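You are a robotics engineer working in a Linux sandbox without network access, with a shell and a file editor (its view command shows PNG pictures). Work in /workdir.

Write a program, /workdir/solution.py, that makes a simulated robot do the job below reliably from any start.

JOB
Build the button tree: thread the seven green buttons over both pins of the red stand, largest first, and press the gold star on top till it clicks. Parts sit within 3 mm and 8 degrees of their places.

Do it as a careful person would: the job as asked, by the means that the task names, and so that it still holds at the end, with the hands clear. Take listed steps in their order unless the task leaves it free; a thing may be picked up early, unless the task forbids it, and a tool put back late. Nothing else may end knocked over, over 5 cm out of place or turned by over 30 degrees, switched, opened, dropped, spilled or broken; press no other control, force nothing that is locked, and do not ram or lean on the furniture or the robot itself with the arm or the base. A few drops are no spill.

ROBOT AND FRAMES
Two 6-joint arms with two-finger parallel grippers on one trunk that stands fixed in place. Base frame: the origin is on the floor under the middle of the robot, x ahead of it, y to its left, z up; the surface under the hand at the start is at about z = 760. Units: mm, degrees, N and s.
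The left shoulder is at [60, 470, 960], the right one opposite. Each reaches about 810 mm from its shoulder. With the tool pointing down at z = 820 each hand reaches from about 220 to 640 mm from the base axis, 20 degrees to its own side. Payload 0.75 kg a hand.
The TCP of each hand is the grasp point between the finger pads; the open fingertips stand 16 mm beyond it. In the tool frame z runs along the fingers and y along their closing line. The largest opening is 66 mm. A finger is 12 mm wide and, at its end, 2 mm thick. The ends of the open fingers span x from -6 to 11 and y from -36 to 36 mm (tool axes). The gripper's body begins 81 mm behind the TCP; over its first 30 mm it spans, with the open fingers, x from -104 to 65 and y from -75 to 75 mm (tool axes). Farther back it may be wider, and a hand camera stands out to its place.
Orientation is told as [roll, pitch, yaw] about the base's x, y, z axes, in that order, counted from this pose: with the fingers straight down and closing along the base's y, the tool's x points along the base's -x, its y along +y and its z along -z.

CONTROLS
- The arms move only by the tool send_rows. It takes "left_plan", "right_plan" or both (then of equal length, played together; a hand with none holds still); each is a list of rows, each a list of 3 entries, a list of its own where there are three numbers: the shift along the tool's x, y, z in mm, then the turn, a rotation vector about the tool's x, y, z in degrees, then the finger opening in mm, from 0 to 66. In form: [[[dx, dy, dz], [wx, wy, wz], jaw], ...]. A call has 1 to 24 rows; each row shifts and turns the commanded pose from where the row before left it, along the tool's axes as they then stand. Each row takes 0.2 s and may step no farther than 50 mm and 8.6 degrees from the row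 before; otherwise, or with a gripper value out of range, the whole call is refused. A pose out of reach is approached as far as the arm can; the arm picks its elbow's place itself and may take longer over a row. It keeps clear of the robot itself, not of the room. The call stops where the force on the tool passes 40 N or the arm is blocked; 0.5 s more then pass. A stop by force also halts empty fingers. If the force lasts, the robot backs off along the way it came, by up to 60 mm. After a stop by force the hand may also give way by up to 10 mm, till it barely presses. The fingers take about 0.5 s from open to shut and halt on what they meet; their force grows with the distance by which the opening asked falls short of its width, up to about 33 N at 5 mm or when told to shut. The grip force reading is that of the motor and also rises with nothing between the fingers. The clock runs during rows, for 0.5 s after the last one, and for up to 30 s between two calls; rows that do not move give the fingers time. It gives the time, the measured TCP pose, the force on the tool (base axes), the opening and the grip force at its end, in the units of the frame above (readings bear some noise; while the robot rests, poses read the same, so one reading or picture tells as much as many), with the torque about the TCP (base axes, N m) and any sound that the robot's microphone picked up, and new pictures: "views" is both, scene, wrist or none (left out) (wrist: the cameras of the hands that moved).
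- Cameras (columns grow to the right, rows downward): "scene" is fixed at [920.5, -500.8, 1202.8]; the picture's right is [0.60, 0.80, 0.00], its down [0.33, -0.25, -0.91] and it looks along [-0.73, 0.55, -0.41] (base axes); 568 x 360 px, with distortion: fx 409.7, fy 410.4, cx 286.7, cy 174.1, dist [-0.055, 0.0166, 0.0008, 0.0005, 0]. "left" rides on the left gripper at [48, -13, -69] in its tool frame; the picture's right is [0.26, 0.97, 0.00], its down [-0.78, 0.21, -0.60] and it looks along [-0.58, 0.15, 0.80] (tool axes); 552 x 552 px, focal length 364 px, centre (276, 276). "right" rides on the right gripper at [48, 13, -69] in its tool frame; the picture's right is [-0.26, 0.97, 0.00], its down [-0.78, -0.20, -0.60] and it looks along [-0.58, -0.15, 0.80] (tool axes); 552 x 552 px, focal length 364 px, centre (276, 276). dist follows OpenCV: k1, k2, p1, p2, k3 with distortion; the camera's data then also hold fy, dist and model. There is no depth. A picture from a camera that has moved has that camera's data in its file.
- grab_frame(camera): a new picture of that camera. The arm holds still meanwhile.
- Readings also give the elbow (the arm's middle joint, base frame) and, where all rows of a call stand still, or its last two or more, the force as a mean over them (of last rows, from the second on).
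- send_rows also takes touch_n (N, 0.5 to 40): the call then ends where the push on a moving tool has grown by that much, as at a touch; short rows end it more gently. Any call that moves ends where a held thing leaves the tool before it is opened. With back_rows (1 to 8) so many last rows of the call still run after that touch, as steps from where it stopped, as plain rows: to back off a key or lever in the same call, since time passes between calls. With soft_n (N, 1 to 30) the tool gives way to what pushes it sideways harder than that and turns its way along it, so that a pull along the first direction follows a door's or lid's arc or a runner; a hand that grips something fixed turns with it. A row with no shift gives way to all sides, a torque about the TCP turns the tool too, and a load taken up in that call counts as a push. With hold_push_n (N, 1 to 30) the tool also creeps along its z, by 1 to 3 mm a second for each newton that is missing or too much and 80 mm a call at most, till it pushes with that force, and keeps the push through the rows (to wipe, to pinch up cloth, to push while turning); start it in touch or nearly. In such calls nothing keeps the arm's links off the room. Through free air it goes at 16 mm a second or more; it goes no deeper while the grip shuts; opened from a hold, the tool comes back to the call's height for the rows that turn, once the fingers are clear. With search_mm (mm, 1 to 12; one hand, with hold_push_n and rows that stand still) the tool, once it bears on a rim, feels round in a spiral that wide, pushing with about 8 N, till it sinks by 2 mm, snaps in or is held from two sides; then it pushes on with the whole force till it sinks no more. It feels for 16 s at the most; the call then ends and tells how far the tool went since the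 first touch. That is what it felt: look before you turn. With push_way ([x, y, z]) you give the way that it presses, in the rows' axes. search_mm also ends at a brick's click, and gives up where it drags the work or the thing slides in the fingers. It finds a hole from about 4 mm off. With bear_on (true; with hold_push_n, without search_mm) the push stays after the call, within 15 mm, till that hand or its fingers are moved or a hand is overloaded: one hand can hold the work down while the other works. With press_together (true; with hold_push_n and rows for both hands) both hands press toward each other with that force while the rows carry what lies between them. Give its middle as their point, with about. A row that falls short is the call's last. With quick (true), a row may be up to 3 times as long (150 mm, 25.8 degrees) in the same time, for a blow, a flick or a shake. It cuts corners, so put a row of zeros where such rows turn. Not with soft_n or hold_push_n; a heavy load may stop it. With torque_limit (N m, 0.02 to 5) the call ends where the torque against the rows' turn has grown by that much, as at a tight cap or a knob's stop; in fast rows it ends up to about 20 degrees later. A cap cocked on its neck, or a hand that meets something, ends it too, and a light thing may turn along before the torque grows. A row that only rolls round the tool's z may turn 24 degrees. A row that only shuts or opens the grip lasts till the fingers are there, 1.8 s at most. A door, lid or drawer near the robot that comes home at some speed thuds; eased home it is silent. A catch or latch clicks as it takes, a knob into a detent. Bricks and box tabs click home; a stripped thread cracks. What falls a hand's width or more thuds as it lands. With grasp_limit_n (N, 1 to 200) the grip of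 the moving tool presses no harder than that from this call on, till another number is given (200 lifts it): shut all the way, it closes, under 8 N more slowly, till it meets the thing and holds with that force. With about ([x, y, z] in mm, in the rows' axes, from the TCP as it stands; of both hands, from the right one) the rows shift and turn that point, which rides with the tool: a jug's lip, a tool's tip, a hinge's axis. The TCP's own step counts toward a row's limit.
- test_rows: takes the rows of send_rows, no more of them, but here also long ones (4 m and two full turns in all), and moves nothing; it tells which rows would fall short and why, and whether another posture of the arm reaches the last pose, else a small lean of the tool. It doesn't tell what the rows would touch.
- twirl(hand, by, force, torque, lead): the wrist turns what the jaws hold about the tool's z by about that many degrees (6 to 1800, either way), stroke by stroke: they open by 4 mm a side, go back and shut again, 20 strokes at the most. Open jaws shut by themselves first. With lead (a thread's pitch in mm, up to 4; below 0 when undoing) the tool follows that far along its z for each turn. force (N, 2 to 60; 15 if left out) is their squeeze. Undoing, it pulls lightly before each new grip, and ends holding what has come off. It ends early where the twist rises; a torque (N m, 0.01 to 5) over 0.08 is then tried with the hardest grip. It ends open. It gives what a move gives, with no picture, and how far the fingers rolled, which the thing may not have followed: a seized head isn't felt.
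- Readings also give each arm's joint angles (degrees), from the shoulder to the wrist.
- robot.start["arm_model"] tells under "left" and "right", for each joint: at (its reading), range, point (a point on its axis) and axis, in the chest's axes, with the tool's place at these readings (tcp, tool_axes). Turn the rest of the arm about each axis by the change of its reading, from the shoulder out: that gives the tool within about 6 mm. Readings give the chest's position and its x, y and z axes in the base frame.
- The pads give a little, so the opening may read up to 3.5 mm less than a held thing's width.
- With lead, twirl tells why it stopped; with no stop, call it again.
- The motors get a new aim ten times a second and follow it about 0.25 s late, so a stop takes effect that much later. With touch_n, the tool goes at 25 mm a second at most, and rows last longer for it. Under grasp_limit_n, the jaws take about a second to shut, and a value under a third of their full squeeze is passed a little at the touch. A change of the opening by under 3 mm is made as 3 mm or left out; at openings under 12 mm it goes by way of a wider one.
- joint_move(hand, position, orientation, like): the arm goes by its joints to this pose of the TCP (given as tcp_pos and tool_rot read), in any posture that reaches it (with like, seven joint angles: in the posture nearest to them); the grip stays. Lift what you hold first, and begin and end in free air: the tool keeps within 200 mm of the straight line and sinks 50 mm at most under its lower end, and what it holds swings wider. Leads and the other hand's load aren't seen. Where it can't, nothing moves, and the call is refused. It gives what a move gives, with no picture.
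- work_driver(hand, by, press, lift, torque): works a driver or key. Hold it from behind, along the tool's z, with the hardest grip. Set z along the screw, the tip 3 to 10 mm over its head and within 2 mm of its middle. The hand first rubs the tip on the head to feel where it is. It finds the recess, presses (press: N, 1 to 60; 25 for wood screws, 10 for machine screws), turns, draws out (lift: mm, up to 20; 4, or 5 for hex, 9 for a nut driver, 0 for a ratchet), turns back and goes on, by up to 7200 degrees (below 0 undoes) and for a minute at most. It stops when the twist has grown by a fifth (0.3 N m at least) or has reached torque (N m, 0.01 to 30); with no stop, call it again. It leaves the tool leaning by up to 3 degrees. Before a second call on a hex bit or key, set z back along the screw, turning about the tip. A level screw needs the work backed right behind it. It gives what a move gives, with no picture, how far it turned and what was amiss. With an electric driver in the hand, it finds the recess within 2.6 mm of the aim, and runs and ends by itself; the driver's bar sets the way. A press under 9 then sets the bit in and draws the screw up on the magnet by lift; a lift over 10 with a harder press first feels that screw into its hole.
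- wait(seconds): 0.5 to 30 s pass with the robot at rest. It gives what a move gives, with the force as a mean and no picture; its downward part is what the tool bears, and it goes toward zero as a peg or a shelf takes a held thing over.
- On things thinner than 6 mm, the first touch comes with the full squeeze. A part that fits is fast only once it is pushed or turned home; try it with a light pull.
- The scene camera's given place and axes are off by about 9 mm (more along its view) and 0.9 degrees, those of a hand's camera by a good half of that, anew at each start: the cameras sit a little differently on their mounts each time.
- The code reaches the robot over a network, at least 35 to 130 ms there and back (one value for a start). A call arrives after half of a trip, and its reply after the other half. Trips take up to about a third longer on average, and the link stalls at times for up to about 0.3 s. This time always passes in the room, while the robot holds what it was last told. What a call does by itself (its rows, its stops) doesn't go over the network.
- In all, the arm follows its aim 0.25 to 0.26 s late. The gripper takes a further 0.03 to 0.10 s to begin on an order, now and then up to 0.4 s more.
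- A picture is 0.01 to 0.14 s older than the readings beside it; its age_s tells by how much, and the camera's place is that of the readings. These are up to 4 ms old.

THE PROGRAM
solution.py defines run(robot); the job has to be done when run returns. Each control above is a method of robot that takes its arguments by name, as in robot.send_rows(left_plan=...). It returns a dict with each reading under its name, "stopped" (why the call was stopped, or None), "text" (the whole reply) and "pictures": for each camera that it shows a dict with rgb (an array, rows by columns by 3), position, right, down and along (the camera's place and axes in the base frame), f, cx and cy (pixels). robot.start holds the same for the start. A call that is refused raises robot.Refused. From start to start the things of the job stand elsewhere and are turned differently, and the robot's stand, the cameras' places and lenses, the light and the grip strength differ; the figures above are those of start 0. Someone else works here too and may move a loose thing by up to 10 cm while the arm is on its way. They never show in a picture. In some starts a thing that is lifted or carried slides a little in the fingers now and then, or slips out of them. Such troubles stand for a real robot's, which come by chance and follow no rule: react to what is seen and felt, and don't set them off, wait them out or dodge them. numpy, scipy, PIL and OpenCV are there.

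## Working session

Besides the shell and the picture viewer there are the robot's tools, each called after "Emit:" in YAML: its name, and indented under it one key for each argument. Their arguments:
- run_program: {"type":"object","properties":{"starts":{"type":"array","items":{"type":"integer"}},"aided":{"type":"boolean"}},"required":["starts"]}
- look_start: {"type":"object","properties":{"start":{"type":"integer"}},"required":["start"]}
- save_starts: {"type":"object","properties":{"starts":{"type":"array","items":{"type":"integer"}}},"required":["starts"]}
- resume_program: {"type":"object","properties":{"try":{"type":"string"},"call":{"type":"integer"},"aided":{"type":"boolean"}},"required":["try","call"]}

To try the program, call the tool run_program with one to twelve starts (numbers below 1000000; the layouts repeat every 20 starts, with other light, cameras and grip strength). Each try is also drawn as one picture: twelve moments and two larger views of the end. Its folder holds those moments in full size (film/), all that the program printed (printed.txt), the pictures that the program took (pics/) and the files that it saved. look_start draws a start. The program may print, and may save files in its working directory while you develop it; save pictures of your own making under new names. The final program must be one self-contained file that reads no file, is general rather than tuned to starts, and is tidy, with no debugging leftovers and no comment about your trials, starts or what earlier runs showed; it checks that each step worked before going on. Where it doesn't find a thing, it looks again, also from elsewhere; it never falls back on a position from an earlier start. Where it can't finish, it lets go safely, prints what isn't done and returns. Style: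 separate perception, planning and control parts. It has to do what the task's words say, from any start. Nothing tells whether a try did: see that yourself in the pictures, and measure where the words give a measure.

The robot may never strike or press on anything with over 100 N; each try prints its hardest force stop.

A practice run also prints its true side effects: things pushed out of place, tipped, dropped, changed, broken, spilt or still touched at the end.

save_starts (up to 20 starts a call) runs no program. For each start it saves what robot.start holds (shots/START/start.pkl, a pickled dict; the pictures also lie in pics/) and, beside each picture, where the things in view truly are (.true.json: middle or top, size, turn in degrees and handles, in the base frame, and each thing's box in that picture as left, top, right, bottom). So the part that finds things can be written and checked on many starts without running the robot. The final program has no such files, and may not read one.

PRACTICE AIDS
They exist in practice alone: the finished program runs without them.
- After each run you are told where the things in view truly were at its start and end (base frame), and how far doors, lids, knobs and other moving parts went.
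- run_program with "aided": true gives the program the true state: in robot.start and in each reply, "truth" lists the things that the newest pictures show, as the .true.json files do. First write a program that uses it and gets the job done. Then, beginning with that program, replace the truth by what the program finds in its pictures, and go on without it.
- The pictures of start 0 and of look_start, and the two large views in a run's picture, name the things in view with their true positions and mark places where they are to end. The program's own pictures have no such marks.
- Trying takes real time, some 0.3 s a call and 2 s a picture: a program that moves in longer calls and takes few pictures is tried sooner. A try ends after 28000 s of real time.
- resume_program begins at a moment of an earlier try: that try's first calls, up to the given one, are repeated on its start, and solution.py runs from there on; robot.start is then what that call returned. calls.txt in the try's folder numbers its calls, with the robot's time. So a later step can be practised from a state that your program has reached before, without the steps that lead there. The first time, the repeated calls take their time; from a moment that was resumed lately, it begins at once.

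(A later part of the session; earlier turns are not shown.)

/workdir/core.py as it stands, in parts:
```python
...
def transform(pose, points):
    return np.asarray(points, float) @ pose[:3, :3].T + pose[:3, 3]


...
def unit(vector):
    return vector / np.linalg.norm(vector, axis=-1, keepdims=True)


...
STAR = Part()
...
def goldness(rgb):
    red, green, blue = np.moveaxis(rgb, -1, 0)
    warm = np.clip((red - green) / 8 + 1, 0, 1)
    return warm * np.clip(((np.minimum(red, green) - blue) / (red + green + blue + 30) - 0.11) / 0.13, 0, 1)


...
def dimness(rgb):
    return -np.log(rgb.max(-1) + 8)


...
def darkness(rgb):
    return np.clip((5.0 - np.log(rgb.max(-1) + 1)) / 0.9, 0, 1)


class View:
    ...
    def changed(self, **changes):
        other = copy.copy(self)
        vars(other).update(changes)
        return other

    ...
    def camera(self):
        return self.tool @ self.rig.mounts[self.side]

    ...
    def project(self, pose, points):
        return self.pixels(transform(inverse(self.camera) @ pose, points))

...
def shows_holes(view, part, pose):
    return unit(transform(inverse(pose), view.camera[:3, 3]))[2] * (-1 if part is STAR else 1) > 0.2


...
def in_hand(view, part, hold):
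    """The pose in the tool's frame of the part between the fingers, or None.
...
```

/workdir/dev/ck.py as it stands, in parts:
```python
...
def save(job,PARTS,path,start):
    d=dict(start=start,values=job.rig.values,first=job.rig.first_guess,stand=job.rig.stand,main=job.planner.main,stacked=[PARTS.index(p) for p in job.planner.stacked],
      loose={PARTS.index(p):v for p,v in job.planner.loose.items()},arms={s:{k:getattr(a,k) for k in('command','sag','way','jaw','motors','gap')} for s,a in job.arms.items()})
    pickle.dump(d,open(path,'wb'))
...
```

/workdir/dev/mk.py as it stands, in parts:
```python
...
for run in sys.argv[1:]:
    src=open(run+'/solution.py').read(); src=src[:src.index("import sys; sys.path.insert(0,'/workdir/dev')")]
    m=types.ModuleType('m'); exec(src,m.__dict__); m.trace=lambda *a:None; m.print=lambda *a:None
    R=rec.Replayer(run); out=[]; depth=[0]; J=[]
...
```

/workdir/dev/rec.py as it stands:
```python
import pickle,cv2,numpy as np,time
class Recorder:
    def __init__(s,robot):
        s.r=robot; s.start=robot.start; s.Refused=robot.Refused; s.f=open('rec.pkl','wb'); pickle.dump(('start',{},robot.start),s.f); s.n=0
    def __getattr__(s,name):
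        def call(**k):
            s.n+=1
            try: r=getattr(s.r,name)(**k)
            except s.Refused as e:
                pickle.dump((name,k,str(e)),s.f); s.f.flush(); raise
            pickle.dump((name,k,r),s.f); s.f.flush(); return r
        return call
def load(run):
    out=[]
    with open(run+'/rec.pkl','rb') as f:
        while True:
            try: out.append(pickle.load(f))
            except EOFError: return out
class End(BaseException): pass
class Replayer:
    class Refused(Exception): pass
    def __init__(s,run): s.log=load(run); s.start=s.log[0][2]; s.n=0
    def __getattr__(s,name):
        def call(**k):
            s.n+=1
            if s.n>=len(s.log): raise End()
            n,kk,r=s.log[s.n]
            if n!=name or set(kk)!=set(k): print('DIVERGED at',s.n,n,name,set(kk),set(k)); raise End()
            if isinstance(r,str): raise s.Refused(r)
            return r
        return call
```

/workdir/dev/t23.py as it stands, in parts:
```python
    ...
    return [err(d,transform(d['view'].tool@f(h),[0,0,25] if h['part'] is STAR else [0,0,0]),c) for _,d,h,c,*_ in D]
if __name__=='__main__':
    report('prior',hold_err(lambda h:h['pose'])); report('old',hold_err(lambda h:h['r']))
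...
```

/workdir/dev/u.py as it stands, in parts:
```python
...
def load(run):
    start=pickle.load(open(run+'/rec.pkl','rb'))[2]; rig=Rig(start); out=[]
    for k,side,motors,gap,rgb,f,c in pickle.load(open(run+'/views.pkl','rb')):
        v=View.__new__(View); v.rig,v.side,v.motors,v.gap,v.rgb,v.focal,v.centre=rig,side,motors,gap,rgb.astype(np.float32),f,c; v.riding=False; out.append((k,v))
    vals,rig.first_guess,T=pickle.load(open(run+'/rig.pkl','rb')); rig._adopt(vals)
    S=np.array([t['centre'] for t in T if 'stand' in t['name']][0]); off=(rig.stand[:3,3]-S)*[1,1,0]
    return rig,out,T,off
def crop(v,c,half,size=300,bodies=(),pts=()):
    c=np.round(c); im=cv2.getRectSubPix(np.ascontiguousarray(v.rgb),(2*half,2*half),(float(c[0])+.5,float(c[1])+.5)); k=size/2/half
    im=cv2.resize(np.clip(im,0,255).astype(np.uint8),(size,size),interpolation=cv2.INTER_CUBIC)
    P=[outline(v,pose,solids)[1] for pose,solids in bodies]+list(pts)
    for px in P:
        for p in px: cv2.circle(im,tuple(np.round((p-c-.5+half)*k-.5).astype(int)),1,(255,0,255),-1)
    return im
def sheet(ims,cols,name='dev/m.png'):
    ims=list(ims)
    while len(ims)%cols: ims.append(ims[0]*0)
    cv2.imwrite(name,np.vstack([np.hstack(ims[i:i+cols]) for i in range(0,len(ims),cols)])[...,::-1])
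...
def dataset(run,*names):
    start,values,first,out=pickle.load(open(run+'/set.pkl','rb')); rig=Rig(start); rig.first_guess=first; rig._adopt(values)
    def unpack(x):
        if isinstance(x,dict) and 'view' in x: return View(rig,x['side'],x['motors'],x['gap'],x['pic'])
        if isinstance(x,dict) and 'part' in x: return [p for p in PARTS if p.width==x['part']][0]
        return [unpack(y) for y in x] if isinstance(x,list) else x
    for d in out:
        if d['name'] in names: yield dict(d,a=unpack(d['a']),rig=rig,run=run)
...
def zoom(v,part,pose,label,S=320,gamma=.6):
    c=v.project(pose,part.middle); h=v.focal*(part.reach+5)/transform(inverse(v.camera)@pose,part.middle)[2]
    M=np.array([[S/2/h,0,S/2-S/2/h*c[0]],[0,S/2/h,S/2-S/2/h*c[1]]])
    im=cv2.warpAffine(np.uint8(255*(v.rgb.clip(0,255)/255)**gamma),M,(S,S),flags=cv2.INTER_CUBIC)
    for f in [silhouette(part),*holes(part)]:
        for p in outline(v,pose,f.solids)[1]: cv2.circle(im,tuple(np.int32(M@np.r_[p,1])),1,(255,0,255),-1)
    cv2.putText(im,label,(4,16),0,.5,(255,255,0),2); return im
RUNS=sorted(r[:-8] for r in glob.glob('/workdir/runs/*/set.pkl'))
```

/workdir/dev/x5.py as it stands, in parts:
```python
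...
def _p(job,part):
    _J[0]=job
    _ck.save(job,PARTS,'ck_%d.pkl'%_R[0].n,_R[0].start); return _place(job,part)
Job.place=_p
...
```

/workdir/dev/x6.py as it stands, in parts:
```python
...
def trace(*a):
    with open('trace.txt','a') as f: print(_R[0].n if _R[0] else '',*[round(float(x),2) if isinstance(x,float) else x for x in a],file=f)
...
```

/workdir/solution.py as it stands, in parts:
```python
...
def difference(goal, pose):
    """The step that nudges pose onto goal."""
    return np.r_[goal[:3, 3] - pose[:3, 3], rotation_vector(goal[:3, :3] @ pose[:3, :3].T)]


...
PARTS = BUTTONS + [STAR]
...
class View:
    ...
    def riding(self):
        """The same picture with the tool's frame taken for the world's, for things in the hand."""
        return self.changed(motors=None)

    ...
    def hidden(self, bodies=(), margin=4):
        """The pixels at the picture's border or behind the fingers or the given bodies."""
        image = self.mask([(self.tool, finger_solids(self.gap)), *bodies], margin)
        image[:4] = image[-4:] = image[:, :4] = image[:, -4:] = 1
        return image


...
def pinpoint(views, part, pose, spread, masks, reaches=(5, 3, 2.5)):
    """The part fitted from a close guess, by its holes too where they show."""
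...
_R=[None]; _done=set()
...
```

```bash
cd /workdir; python3 - <<'E'
import glob,re,numpy as np
from collections import Counter
C=Counter()
for d in sorted(glob.glob('runs/01[34678]_start*')):
    w=None;seq=[]
    def flush():
        if seq:
            C[(w=='24',len(seq))]+=1
            if len(seq)>1: print(d[5:].replace('start',''),w,' '.join('(%.1f,%.1f|%.1f)'%tuple(s) for s in seq)[:130])
        seq.clear()
    for l in open(d+'/trace.txt'):
        if ' pick ' in l: flush(); w=l.split()[2]
        if '  dip' in l:
            v=[[float(x) for x in g.split()] for g in re.findall(r'\[([^\]]*)\]',l)]
            seq.append(v[-2][:3])
    flush()
print(sorted(C.items()))
E
```

```text
013_9 46 (-1.1,1.1|-0.0) (-0.2,0.8|-0.6) (1.0,-0.7|-0.7) (-1.0,-1.1|-11.5)
014_15 40 (-1.3,3.1|0.9) (-0.1,-0.1|-5.9)
014_17 24 (2.6,-0.9|0.3) (-1.0,-0.5|-6.6)
014_18 46 (2.2,-0.4|-1.6) (1.3,0.4|-2.5) (1.1,-0.6|-2.8) (1.8,0.3|-5.0)
014_18 30 (0.8,-0.6|-2.5) (3.5,-2.1|-3.5) (-0.2,-0.1|-3.2) (-0.1,0.8|-4.0) (-1.7,-1.3|-3.7) (2.5,-2.5|-4.1) (-1.6,1.5|-4.4)
016_1021 35 (1.2,1.2|-1.9) (0.1,0.7|-1.5) (0.5,0.6|-1.7) (-3.0,-0.3|-0.9) (-0.9,1.4|-0.9) (0.5,-2.1|-13.4)
016_1021 25 (1.2,-0.6|-0.8) (0.0,-0.8|-10.1)
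016_30407 24 (-0.5,0.7|2.5) (2.5,0.0|2.4) (2.0,2.3|-5.2)
017_9 35 (0.9,-0.2|0.0) (-2.6,0.6|-15.0)
017_9 25 (-0.1,-1.7|-0.5) (0.2,2.5|-0.2) (0.4,0.4|-11.5)
018_12 30 (-0.3,-1.1|0.2) (0.9,0.8|-10.7)
018_12 24 (-1.1,-1.1|3.6) (2.3,1.4|3.4) (2.3,0.1|3.3) (0.2,-1.1|3.3) (1.6,1.6|3.3) (0.4,-1.3|3.2) (5.6,-0.0|3.2) (-3.3,-0.4|0.4) (1.2,2.8|3.
018_18 35 (1.2,-1.3|-0.2) (-0.2,-0.3|-0.1) (-0.1,0.4|-12.4)
018_3 46 (-0.8,0.5|1.1) (0.6,0.1|-8.2)
018_9 46 (-0.6,0.8|-0.6) (-0.2,-0.9|-11.6)
018_9 35 (-1.6,2.1|-0.6) (-0.2,-0.9|-2.2) (-1.4,-0.1|-14.2)
018_9 30 (0.8,0.9|-0.4) (-0.1,-0.2|-0.7) (1.5,0.2|-10.8)
018_9 25 (3.5,2.8|0.3) (1.3,2.7|-2.8) (-1.8,1.2|-12.3)
[((False, 1), 184), ((False, 2), 6), ((False, 3), 5), ((False, 4), 2), ((False, 6), 1), ((False, 7), 1), ((True, 1), 23), ((True, 2), 1), ((True, 3), 1), ((True, 12), 1)]
```

```bash
cd /workdir; cat > dev/t49.py <<'E'
import sys,pickle,numpy as np
def show(run,calls):
    f=open(run+'/rec.pkl','rb'); n=-1
    while n<max(calls):
        name,k,r=pickle.load(f); n+=1
        if n in calls:
            T={t['name']:t for t in r.get('truth',[])}
            a,b=T.get('star topper'),T.get('tree stand') or [t for t in r['truth'] if t['name']=='jumbo button'][0]
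            print(n,a and (np.array(a['centre'])-b['centre']*np.array([1,1,0])).tolist(),a and (a['yaw'],a['tilt']),b['yaw'],end=' || ')
    print()
show('runs/018_start12',[246,247,251,252,256,262,267,274,279,283,288,295,300,306])
show('runs/016_start30407',list(range(196,208)))
E
python3 dev/t49.py; sed -n '/pick 24/,$p' runs/018_start12/trace.txt | head -6 | cut -c1-100;  sed -n '/pick 24/,$p' runs/016_start30407/trace.txt | head -22 | cut -c1-100
```

```text
246 [-8.0, -3.0, 941.0] (91.0, 1) -90.0 || 247 [-8.0, -2.0, 940.0] (92.0, 3) -90.0 || 251 [-5.0, -2.0, 941.0] (92.0, 1) -90.0 || 252 [-4.0, -1.0, 940.0] (92.0, 2) -90.0 || 256 [-4.0, -2.0, 940.0] (91.0, 1) -90.0 || 262 [-7.0, -3.0, 940.0] (91.0, 1) -90.0 || 267 [-6.0, 0.0, 940.0] (92.0, 1) -90.0 || 274 [-7.0, -4.0, 940.0] (91.0, 0) -90.0 || 279 [-2.0, -2.0, 940.0] (90.0, 1) -90.0 || 283 [-10.0, -2.0, 937.0] (90.0, 1) -90.0 || 288 [-6.0, 1.0, 940.0] (89.0, 2) -90.0 || 295 [-8.0, -4.0, 937.0] (89.0, 2) -90.0 || 300 [-6.0, -4.0, 940.0] (88.0, 2) -90.0 || 306 [-6.0, 1.0, 940.0] (89.0, 2) -90.0 || 
196 [-2.0, 0.0, 943.0] (93.0, 1) -89.0 || 197 [-3.0, -1.0, 940.0] (94.0, 1) -89.0 || 198 [-4.0, 0.0, 962.0] (94.0, 1) -89.0 || 199 [-4.0, 0.0, 948.0] (94.0, 3) -89.0 || 200 [-2.0, 0.0, 944.0] (94.0, 2) -89.0 || 201 [-1.0, -2.0, 943.0] (93.0, 2) -89.0 || 202 [-1.0, -2.0, 940.0] (93.0, 2) -89.0 || 203 [-2.0, -4.0, 967.0] (94.0, 2) -89.0 || 204 [0.0, -3.0, 947.0] (93.0, 2) -89.0 || 205 [-1.0, -2.0, 942.0] (93.0, 2) -89.0 || 206 [0.0, -1.0, 943.0] (93.0, 2) -89.0 || 207 [0.0, 1.0, 932.0] (94.0, 2) -89.0 || 
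206 pick 24 right relay 0.92 [-0.6  0.7 -1.   0.1 -1.1 -0.3]
208   reach [-0.8  0.3 -0.4 -0.2  0.3  0.2]
209   grip 23.3
210   hold [ 0.2  0.1 -0.3 -0.7 -0.8 -0.1]
222 pick 24 left direct 0.87 [-1.1 -0.1 -1.4  0.3 -0.6 -0. ]
225   reach [0.1 0.1 1.  0.1 0.2 0.2]
186 pick 24 right direct 0.89 [ 0.1 -0.   0.4  0.7  0.1  0. ]
189   reach [-0.1  0.9  0.1  0.2 -0.1 -0. ]
190   grip 25.4
191   hold [ 0.4  0.2 -0.5 -0.2 -0.2 -0. ]
194   hold [-2.3  0.4  3.1  1.8 -1.2  1.1]
194   pins [-0.   0.5 -0.  -0.  -0.  -0.1]
196   settled [-0.4  0.  -0.4]
197   dip 0 [-0.4  0.  -0.4] [-0.5  0.7  2.5 -0.3 -0.4  0.3] [-1.7 -1.4 11.3]
198   hold [ 0.4  0.1  0.1  0.6 -0.8  0.5]
198   pins [-0.4 -0.3 -0.   0.  -0.  -0.3]
200   settled [-0.5  0.9 -0.4]
202   dip 0 [ 1.2 -1.  -0.4] [ 2.5  0.   2.4 -0.  -0.4 -0.3] [-4.9 -3.   6.5]
203   hold [-0.4 -0.1 -0.1 -0.4  0.6 -0.3]
203   pins None
205   settled [-0.1 -0.6 -1.1]
207   dip 2 [ 0.3  0.3 -0.5] [ 2.   2.3 -5.2 -0.6  0.2  0.2] [-3.9 -6.3  5.7]
209   seated [ 0.4  0.3  2.2 -1.1  2.   6.6]
216   press 6 [470.7 -99.7 961.1] [11.   9.3  6.7] 0
217   press 10 [470.5 -99.8 960.9] [6.9 5.9 7.4] 0
218   press 14 [ 470.2 -100.   960.8] [ 1.1 -0.4  8.1] 0
219   press 18 [469.3 -99.9 960.7] [-0.6 -0.8 11.4] 0
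220   press 22 [ 468.9 -100.   959.6] [ 2.2  1.2 16.5] 1
```

```bash
cd /workdir; sed -n '/222 pick 24/,/STAGED/p' runs/018_start12/trace.txt | cut -c1-100; sed -n '/318 pick 24/,$p' runs/018_start12/trace.txt | cut -c1-100 | head -9; cp runs/018_start12/solution.py /tmp/s.py; python3 - <<'E'
s=open('/workdir/dev/mk.py').read()
s=s.replace("""src=src[:src.index("import sys; sys.path.insert(0,'/workdir/dev')")]""","""src=src[:src.index('def run(robot):\\n    _R[0]')].replace("with open('trace.txt','a') as f: print(","(lambda *a,**k:0)(").replace(",file=f)",")").replace("_ck.save(job","(job") if '_R=[None]' in src else src""")
s=s.replace("(job,PARTS,'ck_%d.pkl'%_R[0].n,_R[0].start)","0")
s=s.replace("m=types.ModuleType('m')","src=src.replace(\"(job,PARTS,'ck_%d.pkl'%_R[0].n,_R[0].start); \",''); m=types.ModuleType('m')")
open('/workdir/dev/mk.py','w').write(s)
E
python3 dev/mk.py runs/018_start12 2>&1 | tail -3
cat > dev/t50.py <<'E'
from u import *
ims=[]
for run,ns in (('runs/018_start12',(227,229,253,323,325)),('runs/016_start30407',(191,194))):
    for d in dataset(run,'in_hand'):
        if d['n'] in ns:
            view,part,hold=d['a']; v=view.riding(); free=pinpoint([v],part,d['r'],[6,.3,6,4,4,4],[v.hidden()],(10,6,4,3,2.5))
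            print(d['n'],'hold',d['r'][:3,3],'free',difference(free.pose,d['r']),round(free.quality,2),'kept q',round(pinpoint([v],part,d['r'],[.01]*6,[v.hidden()]).quality,2))
            ims.append(zoom(v,part,d['r'],str(d['n'])))
sheet(ims[:8],4)
E
python3 dev/t50.py
```

```text
222 pick 24 left direct 0.87 [-1.1 -0.1 -1.4  0.3 -0.6 -0. ]
225   reach [0.1 0.1 1.  0.1 0.2 0.2]
226   grip 23.3
227   hold [-3.4  1.4  2.4  0.5  0.1  0.6]
227 STAGED SHIFT 7
318 pick 24 left direct 0.83 [-0.9  0.3  0.3  1.4 -0.4  0.2]
321   reach [ 0.2  0.3  0.3  0.   0.1 -0. ]
322   grip 23.3
323   hold [ 0.6 -0.1 -0.5 -0.4 -1.  -0.2]
325   hold [ 0.1 -0.1 -1.2 -1.1  8.5 -0.6]
325   pins [-0.  -0.2 -0.   0.  -0.  -0. ]
327   trimmed [-0.   0.3  0.2]
328   dip 0 [-1.6  1.3 -6.8  1.2  0.2 -0. ] [-1.1  3.2  4.2]
330   seated 0.74 [-0.2 -0.2  1.5] 1.49
runs/018_start12 123 343 344
227 hold [ 6.23  1.36 14.21] free [-0.46  0.24  0.54  0.15  0.14  0.24] 0.84 kept q 0.83
229 hold [ 6.03  1.54 14.77] free [-0.69  0.4   1.82 -0.39 -2.39  0.68] 0.92 kept q 0.84
253 hold [ 5.88  1.86 15.55] free [ 0.47  0.33  1.58 -2.21 -5.86  0.58] 0.91 kept q 0.88
323 hold [ 9.56 -0.1  10.45] free [ 0.66 -0.28 -1.31  0.84  0.59  0.13] 0.85 kept q 0.86
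325 hold [ 9.69 -0.25  9.27] free [ 0.02 -0.01 -0.03 -0.07  0.04 -0.03] 0.89 kept q 0.9
191 hold [10.64  0.25  9.78] free [ 0.06  0.06 -0.09  0.13 -0.    0.12] 0.83 kept q 0.84
194 hold [ 8.39  0.69 12.87] free [-0.08  0.02  0.03  0.11  0.07  0.05] 0.57 kept q 0.58
```

View /workdir/dev/m.png

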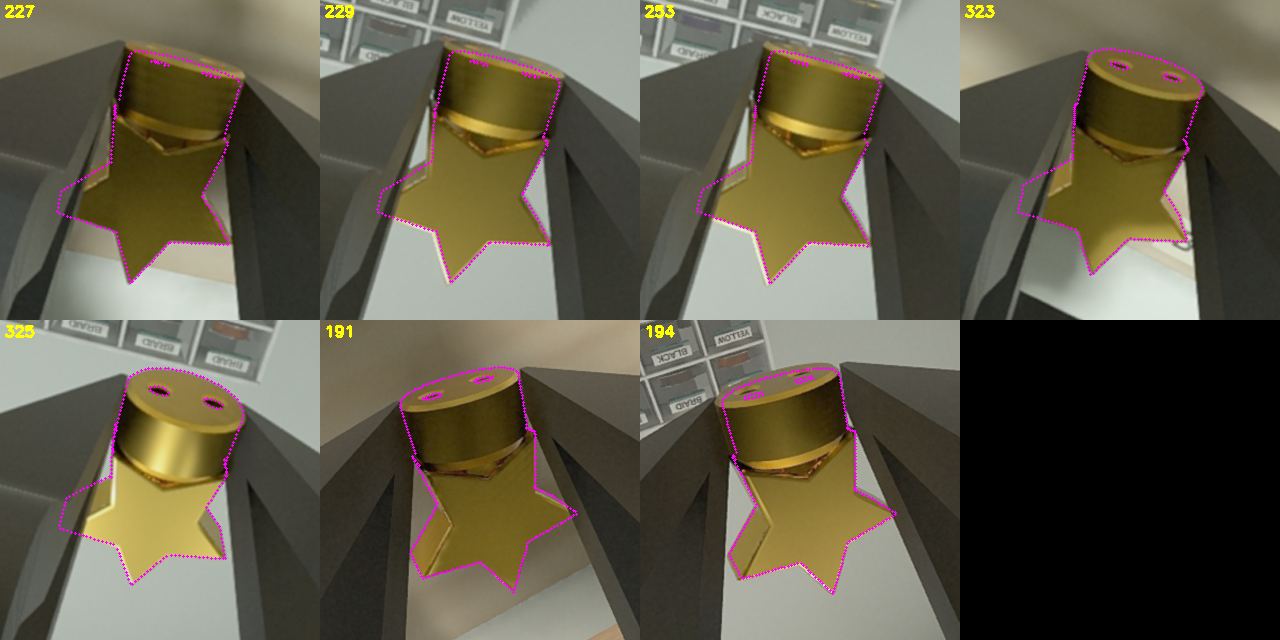

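```bash
cd /workdir; cat > dev/t51.py <<'E'
from u import *
import os
F='/workdir/dev/stars.pkl'
if not os.path.exists(F):
    out=[]
    for run in sorted(r[:-8] for r in glob.glob('/workdir/runs/*/set.pkl')):
        for d in dataset(run,'in_hand'):
            if d['a'][1] is STAR:
                v=d['a'][0].riding(); v.rgb=v.rgb.astype(np.float16); out.append((run[-14:].split('/')[-1].replace('start',''),d['n'],v,d['a'][2],d['r'],d['a'][0].tool))
    pickle.dump(out,open(F,'wb'))
S=pickle.load(open(F,'rb'))
for s in S: s[2].rgb=s[2].rgb.astype(np.float32)
def split(v,hold,new):
    a,b=transform(hold,[0,0,7]),transform(new,[0,0,7]); ray=unit(a-v.camera[:3,3]); d=b-a
    return d@ray,np.linalg.norm(np.cross(d,ray)),difference(new,hold)[3:]
if __name__=='__main__':
    print(len(S))
    for run,n,v,hold,r,tool in S:
        seen=pinpoint([v],STAR,hold,[.5,.5,.5,4,1,2],[v.hidden()],(8,5,3,2.5)); new=in_hand(v,STAR,hold)
        if new is None: print(run,n,'None'); continue
        al,ac,t=split(v,hold,new)
        if abs(al)>1.6 or ac>1.6 or seen.quality<.7: print(run,n,'first q %.2f'%seen.quality,'along %.1f across %.1f'%(al,ac),t.round(0),'y %.1f'%transform(new,[0,0,7])[1],'holes',shows_holes(v,STAR,hold))
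E
python3 dev/t51.py
```

```text
78
012_0 193 first q 0.60 along 1.2 across 1.1 [-2.  4. -0.] y -0.2 holes False
012_0 197 first q 0.69 along -2.6 across 0.5 [0. 1. 0.] y 0.1 holes True
012_2 217 first q 0.99 along -0.2 across 2.5 [-7.  1.  1.] y 0.0 holes True
012_3 210 first q 0.43 along 1.8 across 0.4 [-2.  3. -1.] y 0.3 holes False
012_5 234 first q 0.90 along -2.5 across 1.9 [-8.  1.  1.] y 0.1 holes True
012_6 173 first q 0.87 along -1.2 across 1.7 [-5.  0. -1.] y -0.3 holes True
013_6 181 first q 0.42 along -6.5 across 1.6 [-29.   5.  -5.] y -0.3 holes True
014_14 175 first q 0.68 along -0.7 across 0.2 [-5.  1. -1.] y -0.1 holes True
014_14 195 first q 0.14 along 0.8 across 0.6 [-0. 13. -2.] y -0.1 holes True
014_17 205 first q 0.61 along -3.1 across 1.2 [-24.  -1.  -2.] y 0.1 holes True
014_17 207 first q 0.46 along -5.3 across 1.2 [-0.  5. -1.] y 0.1 holes True
016_30407 194 first q 0.53 along 3.6 across 0.9 [ 2. -1.  1.] y 0.6 holes False
016_30407 198 first q 0.58 along -0.2 across 0.3 [ 1. -1.  0.] y 0.7 holes False
016_30407 203 first q 0.57 along 0.4 across 0.2 [-0.  0. -0.] y 0.7 holes False
016_4513 210 first q 0.69 along 1.5 across 1.6 [-8. -5. -1.] y -0.2 holes True
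016_4513 212 first q 0.63 along 0.1 across 0.4 [-3.  4. -1.] y -0.3 holes False
016_56609 184 first q 0.92 along -2.6 across 1.0 [6. 1. 3.] y -0.0 holes False
016_56609 204 first q 0.55 along 1.7 across 0.6 [-4. -1. -3.] y -0.7 holes True
017_9 381 first q 0.06 along -7.6 across 7.8 [-1. 24.  3.] y -0.0 holes True
018_12 227 first q 0.70 along 3.9 across 1.9 [0. 0. 1.] y 1.3 holes False
018_12 301 first q 0.16 along -3.8 across 5.5 [ 1.  0. -0.] y 0.7 holes False
018_12 325 first q 0.29 along -0.1 across 0.1 [-1.  9. -1.] y -0.2 holes True
```

```bash
cd /workdir; cat > dev/t52.py <<'E'
from t51 import *
orig=core.or_shade
V={'A':orig,'B':lambda c:c,'C':lambda c:(lambda rgb:np.stack([c(rgb),np.maximum(c(rgb),darkness(rgb))],-1)),
   'D':lambda c:(lambda rgb:np.stack([c(rgb),0.6*dimness(rgb)+c(rgb)*0.6*np.maximum(0,-4.0-dimness(rgb))],-1))}
R={}
for name,f in V.items():
    core.or_shade=f; R[name]=[]
    for run,n,v,hold,r,tool in S:
        seen=pinpoint([v],STAR,hold,[.5,.5,.5,4,1,2],[v.hidden()],(8,5,3,2.5)); new=in_hand(v,STAR,hold)
        R[name].append((seen.quality,*(split(v,hold,new)[:2] if new is not None else (np.nan,np.nan))))
    a=np.array(R[name]); print(name,'q<.7:',(a[:,0]<.7).sum(),'median q %.2f'%np.median(a[:,0]),'none',np.isnan(a[:,1]).sum(),'|along|>2:',(abs(a[:,1])>2).sum())
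for k,s in enumerate(S):
    if any(not abs(R[x][k][1])<2 for x in V): print(s[0],s[1],*['%s %.2f %4.1f %.1f |'%(x,*R[x][k]) for x in V])
E
cd dev; python3 t52.py
```

```text
A q<.7: 18 median q 0.86 none 0 |along|>2: 10
B q<.7: 18 median q 0.86 none 2 |along|>2: 11
C q<.7: 14 median q 0.85 none 0 |along|>2: 10
D q<.7: 18 median q 0.85 none 1 |along|>2: 10
012_0 197 A 0.69 -2.6 0.5 | B 0.57 -2.8 0.4 | C 0.75 -1.2 0.5 | D 0.68 -2.7 0.5 |
012_3 210 A 0.43  1.8 0.4 | B 0.43  2.5 0.9 | C 0.41 -0.3 0.4 | D 0.43  1.7 0.4 |
012_5 234 A 0.90 -2.5 1.9 | B 0.90 -2.5 1.9 | C 0.90 -2.5 1.9 | D 0.90 -2.5 1.9 |
013_6 181 A 0.42 -6.5 1.6 | B 0.41 -6.5 1.6 | C 0.41 -6.5 1.6 | D 0.42 -6.5 1.6 |
014_17 205 A 0.61 -3.1 1.2 | B 0.61 -3.1 1.2 | C 0.61 -3.1 1.2 | D 0.62 -3.1 1.2 |
014_17 207 A 0.46 -5.3 1.2 | B 0.48 -5.3 1.2 | C 0.48 -5.3 1.2 | D 0.48 -5.3 1.2 |
016_30407 194 A 0.53  3.6 0.9 | B 0.54  3.7 0.9 | C 0.81  0.1 0.2 | D 0.53  3.6 0.9 |
016_30407 198 A 0.58 -0.2 0.3 | B 0.56  nan nan | C 0.58 -3.4 1.1 | D 0.58  nan nan |
016_30407 203 A 0.57  0.4 0.2 | B 0.55  0.0 0.3 | C 0.65 -2.8 0.8 | D 0.57  0.4 0.2 |
016_56609 184 A 0.92 -2.6 1.0 | B 0.92 -2.6 1.0 | C 0.93 -2.6 1.0 | D 0.92 -2.6 1.0 |
016_56609 204 A 0.55  1.7 0.6 | B 0.56  nan nan | C 0.56 -1.1 0.1 | D 0.55  1.7 0.6 |
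017_9 381 A 0.06 -7.6 7.8 | B 0.05 -7.6 7.8 | C 0.06 -7.6 7.8 | D 0.05 -7.6 7.8 |
018_12 227 A 0.70  3.9 1.9 | B 0.70  3.7 2.1 | C 0.70  3.7 2.1 | D 0.70  3.7 2.0 |
018_12 301 A 0.16 -3.8 5.5 | B 0.16 -3.8 5.5 | C 0.16 -3.8 5.5 | D 0.16 -3.8 5.5 |
```

```bash
cd /workdir; cat > dev/t53.py <<'E'
from t51 import *
ims=[]
h0=[s[3] for s in S if s[0]=='018_12' and s[1]==227][0]
for run,n,v,hold,r,tool in S:
    if run=='018_12' and n in (227,229):
        c=v.project(h0,[0,0,5.]); ims.append(crop(v,c,70,320,[(h0,STAR.solids)]))
        ims.append(crop(v.changed(rgb=np.dstack([255*goldness(v.rgb)]*3).astype(np.float32)),c,70,320))
        for st in (h0,hold):
          for sp in ([.5,.5,.5,4,1,2],[2,.3,2,8,4,4]):
            seen=pinpoint([v],STAR,st,sp,[v.hidden()],(8,5,3,2.5)); print(n,round(seen.quality,2),split(v,h0,seen.pose))
sheet(ims,4,'/workdir/dev/m.png')
E
cd dev; python3 t53.py
```

```text
227 0.7 (np.float64(-0.5041756687876532), np.float64(0.3651769932915448), array([ 2.11, -0.59,  1.85]))
227 0.7 (np.float64(-1.8260926957478694), np.float64(0.3978233748014427), array([2.66, 0.5 , 1.72]))
227 0.7 (np.float64(-0.5041756687876532), np.float64(0.3651769932915448), array([ 2.11, -0.59,  1.85]))
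227 0.7 (np.float64(-1.8260926957478694), np.float64(0.3978233748014427), array([2.66, 0.5 , 1.72]))
229 0.59 (np.float64(0.34746287400100634), np.float64(0.7542314831702277), array([1.42, 0.85, 0.68]))
229 0.8 (np.float64(2.8012098984703773), np.float64(2.1392642273899893), array([ 1.7 ,  3.53, -0.67]))
229 0.84 (np.float64(4.593179650648766), np.float64(1.8610344140679413), array([-0.66,  0.54, -0.32]))
229 0.88 (np.float64(5.4799941477141845), np.float64(1.7873774136860134), array([-0.94, -0.53, -0.03]))
```

View /workdir/dev/m.png

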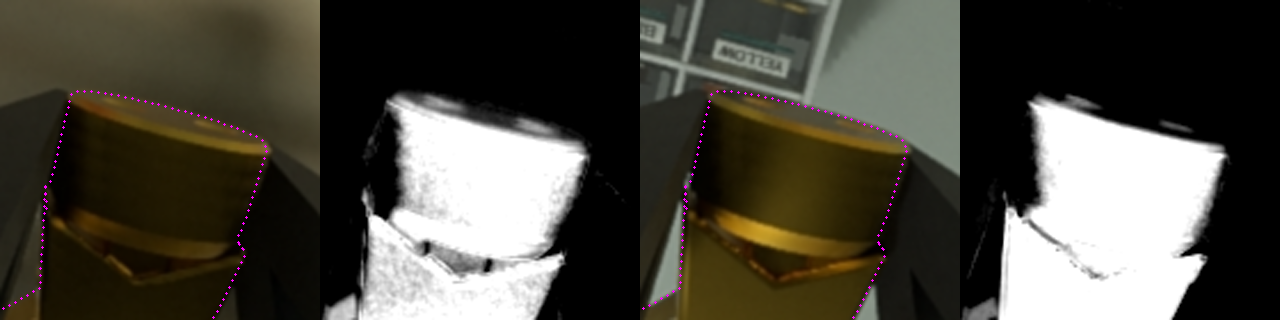

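```bash
cd /workdir; wc -l src/*.py; cat dev/build.sh; cat src/10_base.py src/20_models.py
```

```text
  111 src/10_base.py
  175 src/20_models.py
  332 src/30_vision.py
  217 src/35_parts.py
  274 src/40_planning.py
  162 src/50_control.py
  400 src/60_job.py
 1671 total
#!/bin/bash
# build.sh [devfile]: concatenates the sources; with a dev file, appends it (its run() overrides)
cd /workdir; cat src/*.py > core.py
if [ -n "$1" ]; then cat core.py "$1" > solution.py; else cp core.py solution.py; fi
python3 -m py_compile solution.py
"""Builds the button tree: seven buttons over the stand's two pins, then the star.

The motors' readings are steady but offset, so the program first calibrates both
arms and hand cameras against the stand and the fingertips. Each part is then
found, grasped, measured again in the hand, lined up over the pins and lowered.

Layout: geometry, models of the parts and the arm, perception, planning, control,
and the job itself. Lengths are in mm, angles in degrees, poses are 4 x 4 matrices.
"""
import copy
import itertools
import re
from collections import namedtuple

import cv2
import numpy as np
from scipy.optimize import linear_sum_assignment
from scipy.spatial.transform import Rotation

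# ------------------------------------------------------------------ geometry

UP = np.array([0.0, 0.0, 1.0])
TOOL_DOWN = np.diag([-1.0, 1.0, -1.0])


def rotation(vector):
    return cv2.Rodrigues(np.radians(np.asarray(vector, float)))[0]


def rotation_vector(matrix):
    return np.degrees(cv2.Rodrigues(np.ascontiguousarray(matrix))[0].ravel())


def frame(position=(0, 0, 0), axes=np.eye(3)):
    pose = np.eye(4)
    pose[:3, :3], pose[:3, 3] = axes, position
    return pose


def inverse(pose):
    return frame(-pose[:3, :3].T @ pose[:3, 3], pose[:3, :3].T)


def transform(pose, points):
    return np.asarray(points, float) @ pose[:3, :3].T + pose[:3, 3]


def shifted(pose, shift):
    return frame(pose[:3, 3] + shift, pose[:3, :3])


def nudged(pose, step):
    """The pose shifted by step[:3] and turned in place by step[3:], in its parent's axes."""
    return frame(pose[:3, 3] + step[:3], rotation(step[3:6]) @ pose[:3, :3])


def difference(goal, pose):
    """The step that nudges pose onto goal."""
    return np.r_[goal[:3, 3] - pose[:3, 3], rotation_vector(goal[:3, :3] @ pose[:3, :3].T)]


def spun(pose, angle):
    """The pose turned about its own z axis."""
    return pose @ frame(axes=rotation(angle * UP))


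def tool_axes(heading, lean):
    """A tool whose fingers point down, leaning out toward the heading; the camera is behind."""
    return rotation(heading * UP) @ rotation([0, -lean, 0]) @ TOOL_DOWN


def heading_of(vector):
    return np.degrees(np.arctan2(vector[1], vector[0]))


def slope_of(pose):
    """The angle between the pose's z axis and the vertical."""
    return np.degrees(np.arccos(np.clip(pose[2, 2], -1, 1)))


def unit(vector):
    return vector / np.linalg.norm(vector, axis=-1, keepdims=True)


def rotated(vectors, axis, angles):
    """Many vectors turned about one axis, each by its own angle."""
    angles = np.radians(angles)[..., None]
    along = (vectors @ axis)[..., None] * axis
    return along + np.cos(angles) * (vectors - along) + np.sin(angles) * np.cross(axis, vectors)


def turn_between(axis, first, second):
    """The angles about an axis that take the first vectors toward the second."""
    return np.degrees(np.arctan2(np.cross(first, second) @ axis,
                                 np.sum(first * second, -1) - (first @ axis) * (second @ axis)))


def robust_fit(residuals, start, spread, rounds=4, scale=0.5):
    """Gauss-Newton with Cauchy weights; spread is each unknown's prior width about zero."""
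    values, spread = np.array(start, float), np.asarray(spread, float)
    for _ in range(rounds):
        errors = residuals(values)
        slopes = np.array([residuals(values + 1e-3 * axis) - errors
                           for axis in np.eye(len(values))]).T / 1e-3
        width = max(scale, 2 * np.median(np.abs(errors))) if len(errors) else scale
        weights = 1 / (width ** 2 + errors ** 2)
        normal = slopes.T @ (slopes * weights[:, None]) + np.diag(spread ** -2)
        values -= np.linalg.solve(normal, slopes.T @ (weights * errors) + values / spread ** 2)
    return values


# -------------------------------------------------------------------- models

SIDES = {'left': 1, 'right': -1}
TABLE_Z, BOARD_Z = 760.0, 769.0
DECK_X, DECK_Z = 185.0, 840.0                     # the front edge and the top of the robot's own deck
SEARCH_AREA = ((200.0, -620.0), (680.0, 620.0))   # the low and high corner of where parts are looked for
BOARD_AREA = ((-145.0, 65.0), (-310.0, 310.0))    # x and y ranges about the stand's place on the board

# The stand's frame is at its foot, with the pins side by side and the longer one toward +y.
POT_RADIUS, DISC_HEIGHT, DISC_RADIUS = 34.0, 43.5, 29.3
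TRUNK_HEIGHT, SHORT_PIN, LONG_PIN = 66.0, 142.0, 145.0
PIN_OFFSET, PIN_RADIUS = 5.5, 1.35

# A button's frame is at its middle, with z through its face and the holes along y.
BUTTON_DIAMETERS = (58, 52, 46, 40, 35, 30, 25)
BUTTON_THICKNESS, BUTTON_FILLET = 10.0, 0.8
HOLE_RADIUS, HOLE_DEPTH = 2.2, 0.7    # of the dark spot that a hole shows as

# The star's frame is under its hub, with z toward its top and the holes along y.
HUB_DIAMETER = 24
HUB_PROFILE = ((11.3, 0.0), (11.8, 0.5), (11.8, 10.7), (8.8, 13.7))    # radius, z
STAR_MIDDLE, STAR_OUTER, STAR_INNER, STAR_THICKNESS = 29.0, 20.3, 10.2, 11.1
STAR_SHOULDERS = 37.0                 # the level upper edges of its side points
HUB_HOLE_RADIUS, HUB_HOLE_DEPTH = 1.9, 0.5

FULL_GAP = 66.0
FINGER_TIP_Z, FINGER_TIP_X = 16.0, (-2.5, 7.8)
FINGER_SECTIONS = [(FINGER_TIP_Z, *FINGER_TIP_X, 1.5), (-58.0, -14.7, 23.7, 31.0)]    # z, x from, x to, thickness


def ring(radius, z, y=0.0, count=48):
    angles = np.linspace(0, 2 * np.pi, count, endpoint=False)
    return np.c_[radius * np.cos(angles), y + radius * np.sin(angles), np.full(count, z)]


def button_solids(diameter):
    """Shapes are lists of convex solids, each given by its vertices."""
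    radius, half = diameter / 2 - 0.1 - BUTTON_FILLET, BUTTON_THICKNESS / 2 - BUTTON_FILLET
    return [np.vstack([ring(radius + BUTTON_FILLET * np.cos(a), side * (half + BUTTON_FILLET * np.sin(a)))
                       for side in (-1, 1) for a in np.linspace(0, np.pi / 2, 4)])]


def star_solids():
    angles = np.radians(np.arange(10) * 36)
    radii = np.tile([STAR_OUTER, STAR_INNER], 5)
    corners = np.c_[np.zeros(10), radii * np.sin(angles), STAR_MIDDLE + radii * np.cos(angles)]
    half = np.array([STAR_THICKNESS / 2, 0, 0])
    arms = [np.vstack([corners[[k - 1, k, k + 1]], [0, 0, STAR_MIDDLE]]) for k in range(0, 10, 2)]
    return ([np.vstack([piece - half, piece + half]) for piece in (*arms, corners[4:7])]
            + [np.vstack([ring(radius, z) for radius, z in HUB_PROFILE])])


def disc_solids():
    return [ring(DISC_RADIUS, DISC_HEIGHT)]


def stack_solids(stacked):
    """The lowest so many buttons on the stand, generously."""
    return [np.vstack([ring(diameter / 2 + 1, TRUNK_HEIGHT + level * BUTTON_THICKNESS) for level in (k, k + 1)])
            for k, diameter in enumerate(BUTTON_DIAMETERS[:stacked])]


def tree_solids(stacked):
    """The stand and what is on it, generously."""
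    trunk = np.vstack([ring(11, DISC_HEIGHT), ring(11, TRUNK_HEIGHT)])
    return [np.vstack([ring(POT_RADIUS, 0), ring(POT_RADIUS, DISC_HEIGHT + 2)]), trunk, *pin_solids(),
            *stack_solids(stacked)]


def pin_solids(bottom=TRUNK_HEIGHT):
    return [np.vstack([ring(PIN_RADIUS, bottom, y, 16), ring(PIN_RADIUS, top - 2, y, 16), ring(0.8, top, y, 16)])
            for y, top in ((-PIN_OFFSET, SHORT_PIN), (PIN_OFFSET, LONG_PIN))]


def finger_solids(gap):
    return [np.array([[x, side * (gap / 2 + y), z] for z, near, far, thickness in FINGER_SECTIONS
                      for x in (near, far) for y in (0.45, thickness)]) for side in (-1, 1)]


class Part:
    """A button or the star: its shape, its width where it is gripped, and how it lies on a flat surface."""

    def __init__(self, diameter=None):
        if diameter:
            self.kind, self.name, self.width = 'button', f'the {diameter} mm button', diameter
            self.solids, self.underside, self.reach = button_solids(diameter), -BUTTON_THICKNESS / 2, diameter / 2
            self.balls = np.c_[np.vstack([ring(diameter / 2 - 5, 0, count=12), [0, 0, 0]]), np.full(13, 6)]
            self.middle, self.lying = np.zeros(3), frame(-self.underside * UP)
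            self.rests = [np.eye(3)] + [rotation(yaw * UP) @ rotation([tilt, 0, 0])
                                        for tilt in (17, 33) for yaw in range(0, 360, 45)]
        else:
            self.kind, self.name, self.width = 'star', 'the star', HUB_DIAMETER
            self.solids, self.underside, self.reach = star_solids(), 0.0, 30.0
            self.balls = np.array([[0, 0, 7, 13], [0, 0, 28, 12], [0, 0, 42, 8], [0, 13, 33, 8], [0, -13, 33, 8]])
            self.middle, self.lying = np.array([0, 0, 21.0]), frame([21, 0, 13], rotation([0, -99, 0]))
            self.rests = [rotation(yaw * UP) @ rotation([0, -tilt, 0])
                          for tilt in (87, 106) for yaw in range(0, 360, 12)]


BUTTONS = [Part(diameter) for diameter in BUTTON_DIAMETERS]
STAR = Part()
PARTS = BUTTONS + [STAR]


class Chain:
    """One arm's kinematics, from the robot's own description of its joints."""

    def __init__(self, start, side):
        model = start['arm_model'][side]
        self.used = [k for k, (low, high) in enumerate(model['range']) if high > low]
        chest = frame(start['chest position'], rotation(rotation_vector(np.transpose(start['chest axes']))))
        self.home = np.array(model['at'])[self.used]
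        self.limits = np.array(model['range'])[self.used]
        self.points = transform(chest, model['point'])[self.used]
        self.axes = unit(np.array(model['axis'])[self.used]) @ chest[:3, :3].T
        self.tool = chest @ frame(model['tcp'], rotation(rotation_vector(np.transpose(model['tool_axes']))))
        self.shoulder = self.points[1]
        self.hand_length = np.linalg.norm(self.tool[:3, 3] - self.points[4])
        self.span = sum(np.linalg.norm(self.points[a] - self.points[b]) for a, b in ((1, 2), (2, 4)))

    def solve_forward(self, angles):
        """The tool's pose, and the joints' points and axes."""
        turn, shift, points, axes = np.eye(3), np.zeros(3), [], []
        for point, axis, angle in zip(self.points, self.axes, angles - self.home):
            points.append(turn @ point + shift)
            axes.append(turn @ axis)
            turn = turn @ rotation(axis * angle)
            shift = points[-1] - turn @ point
        return frame(shift, turn) @ self.tool, np.array(points), np.array(axes)

    def pose(self, angles):
        return self.solve_forward(angles)[0]

    def jacobian(self, angles):
        """The tool's pose, and its change in mm and degrees for a degree of each joint."""
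        pose, points, axes = self.solve_forward(angles)
        return pose, np.vstack([np.radians(np.cross(axes, pose[:3, 3] - points)).T, axes.T])

    def wrist(self, poses):
        return poses[..., :3, 3] - self.hand_length * poses[..., :3, 2]

    def slack(self, poses):
        """How much farther the arm could stretch."""
        return self.span - np.linalg.norm(self.wrist(poses) - self.shoulder, axis=-1)

    def angles(self, poses):
        """The joint angles for one pose or many, elbow up and wrist bent as at the start."""
        waist, shoulder, elbow, forearm, bend, roll = self.axes
        upper, fore = self.points[2] - self.shoulder, self.points[4] - self.points[2]
        reach = self.wrist(poses) - self.shoulder
        turns = [turn_between(waist, upper + fore, reach)]
        reach = rotated(reach, waist, -turns[0])
        cosine = (np.sum(reach ** 2, -1) - upper @ upper - fore @ fore) / 2 / np.sqrt((upper @ upper) * (fore @ fore))
        folding = self._opening(elbow, upper, fore, cosine)
        turns += [turn_between(shoulder, upper + rotated(fore, elbow, folding), reach), folding]
        pointing, across = (poses[..., :3, :3] @ (self.tool[:3, :3].T @ axis) for axis in (roll, bend))
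        for axis, turn in zip(self.axes, turns):
            pointing, across = rotated(pointing, axis, -turn), rotated(across, axis, -turn)
        bending = self._opening(bend, forearm, roll, pointing @ forearm)
        turns += [turn_between(forearm, rotated(roll, bend, bending), pointing), bending]
        turns.append(turn_between(roll, bend, rotated(rotated(across, forearm, -turns[3]), bend, -bending)))
        return (self.home + np.stack(turns, -1) + 180) % 360 - 180

    @staticmethod
    def _opening(axis, first, second, cosine):
        """The turn of the second vector that gives its angle with the first this cosine."""
        now = turn_between(axis, first, second)
        return np.sign(now) * np.degrees(np.arccos(np.clip(cosine, -1, 1))) - now

    def ease(self, poses):
        """How far poses are from full stretch, joint stops and a straight wrist; below 0 is too near."""
        angles = self.angles(poses)
        from_stops = np.minimum(angles - self.limits[:, 0], self.limits[:, 1] - angles).min(-1)
        return np.min([self.slack(poses) - 8, 2 * (from_stops - 4.5), np.abs(angles[..., 4]) - 18], axis=0)
```

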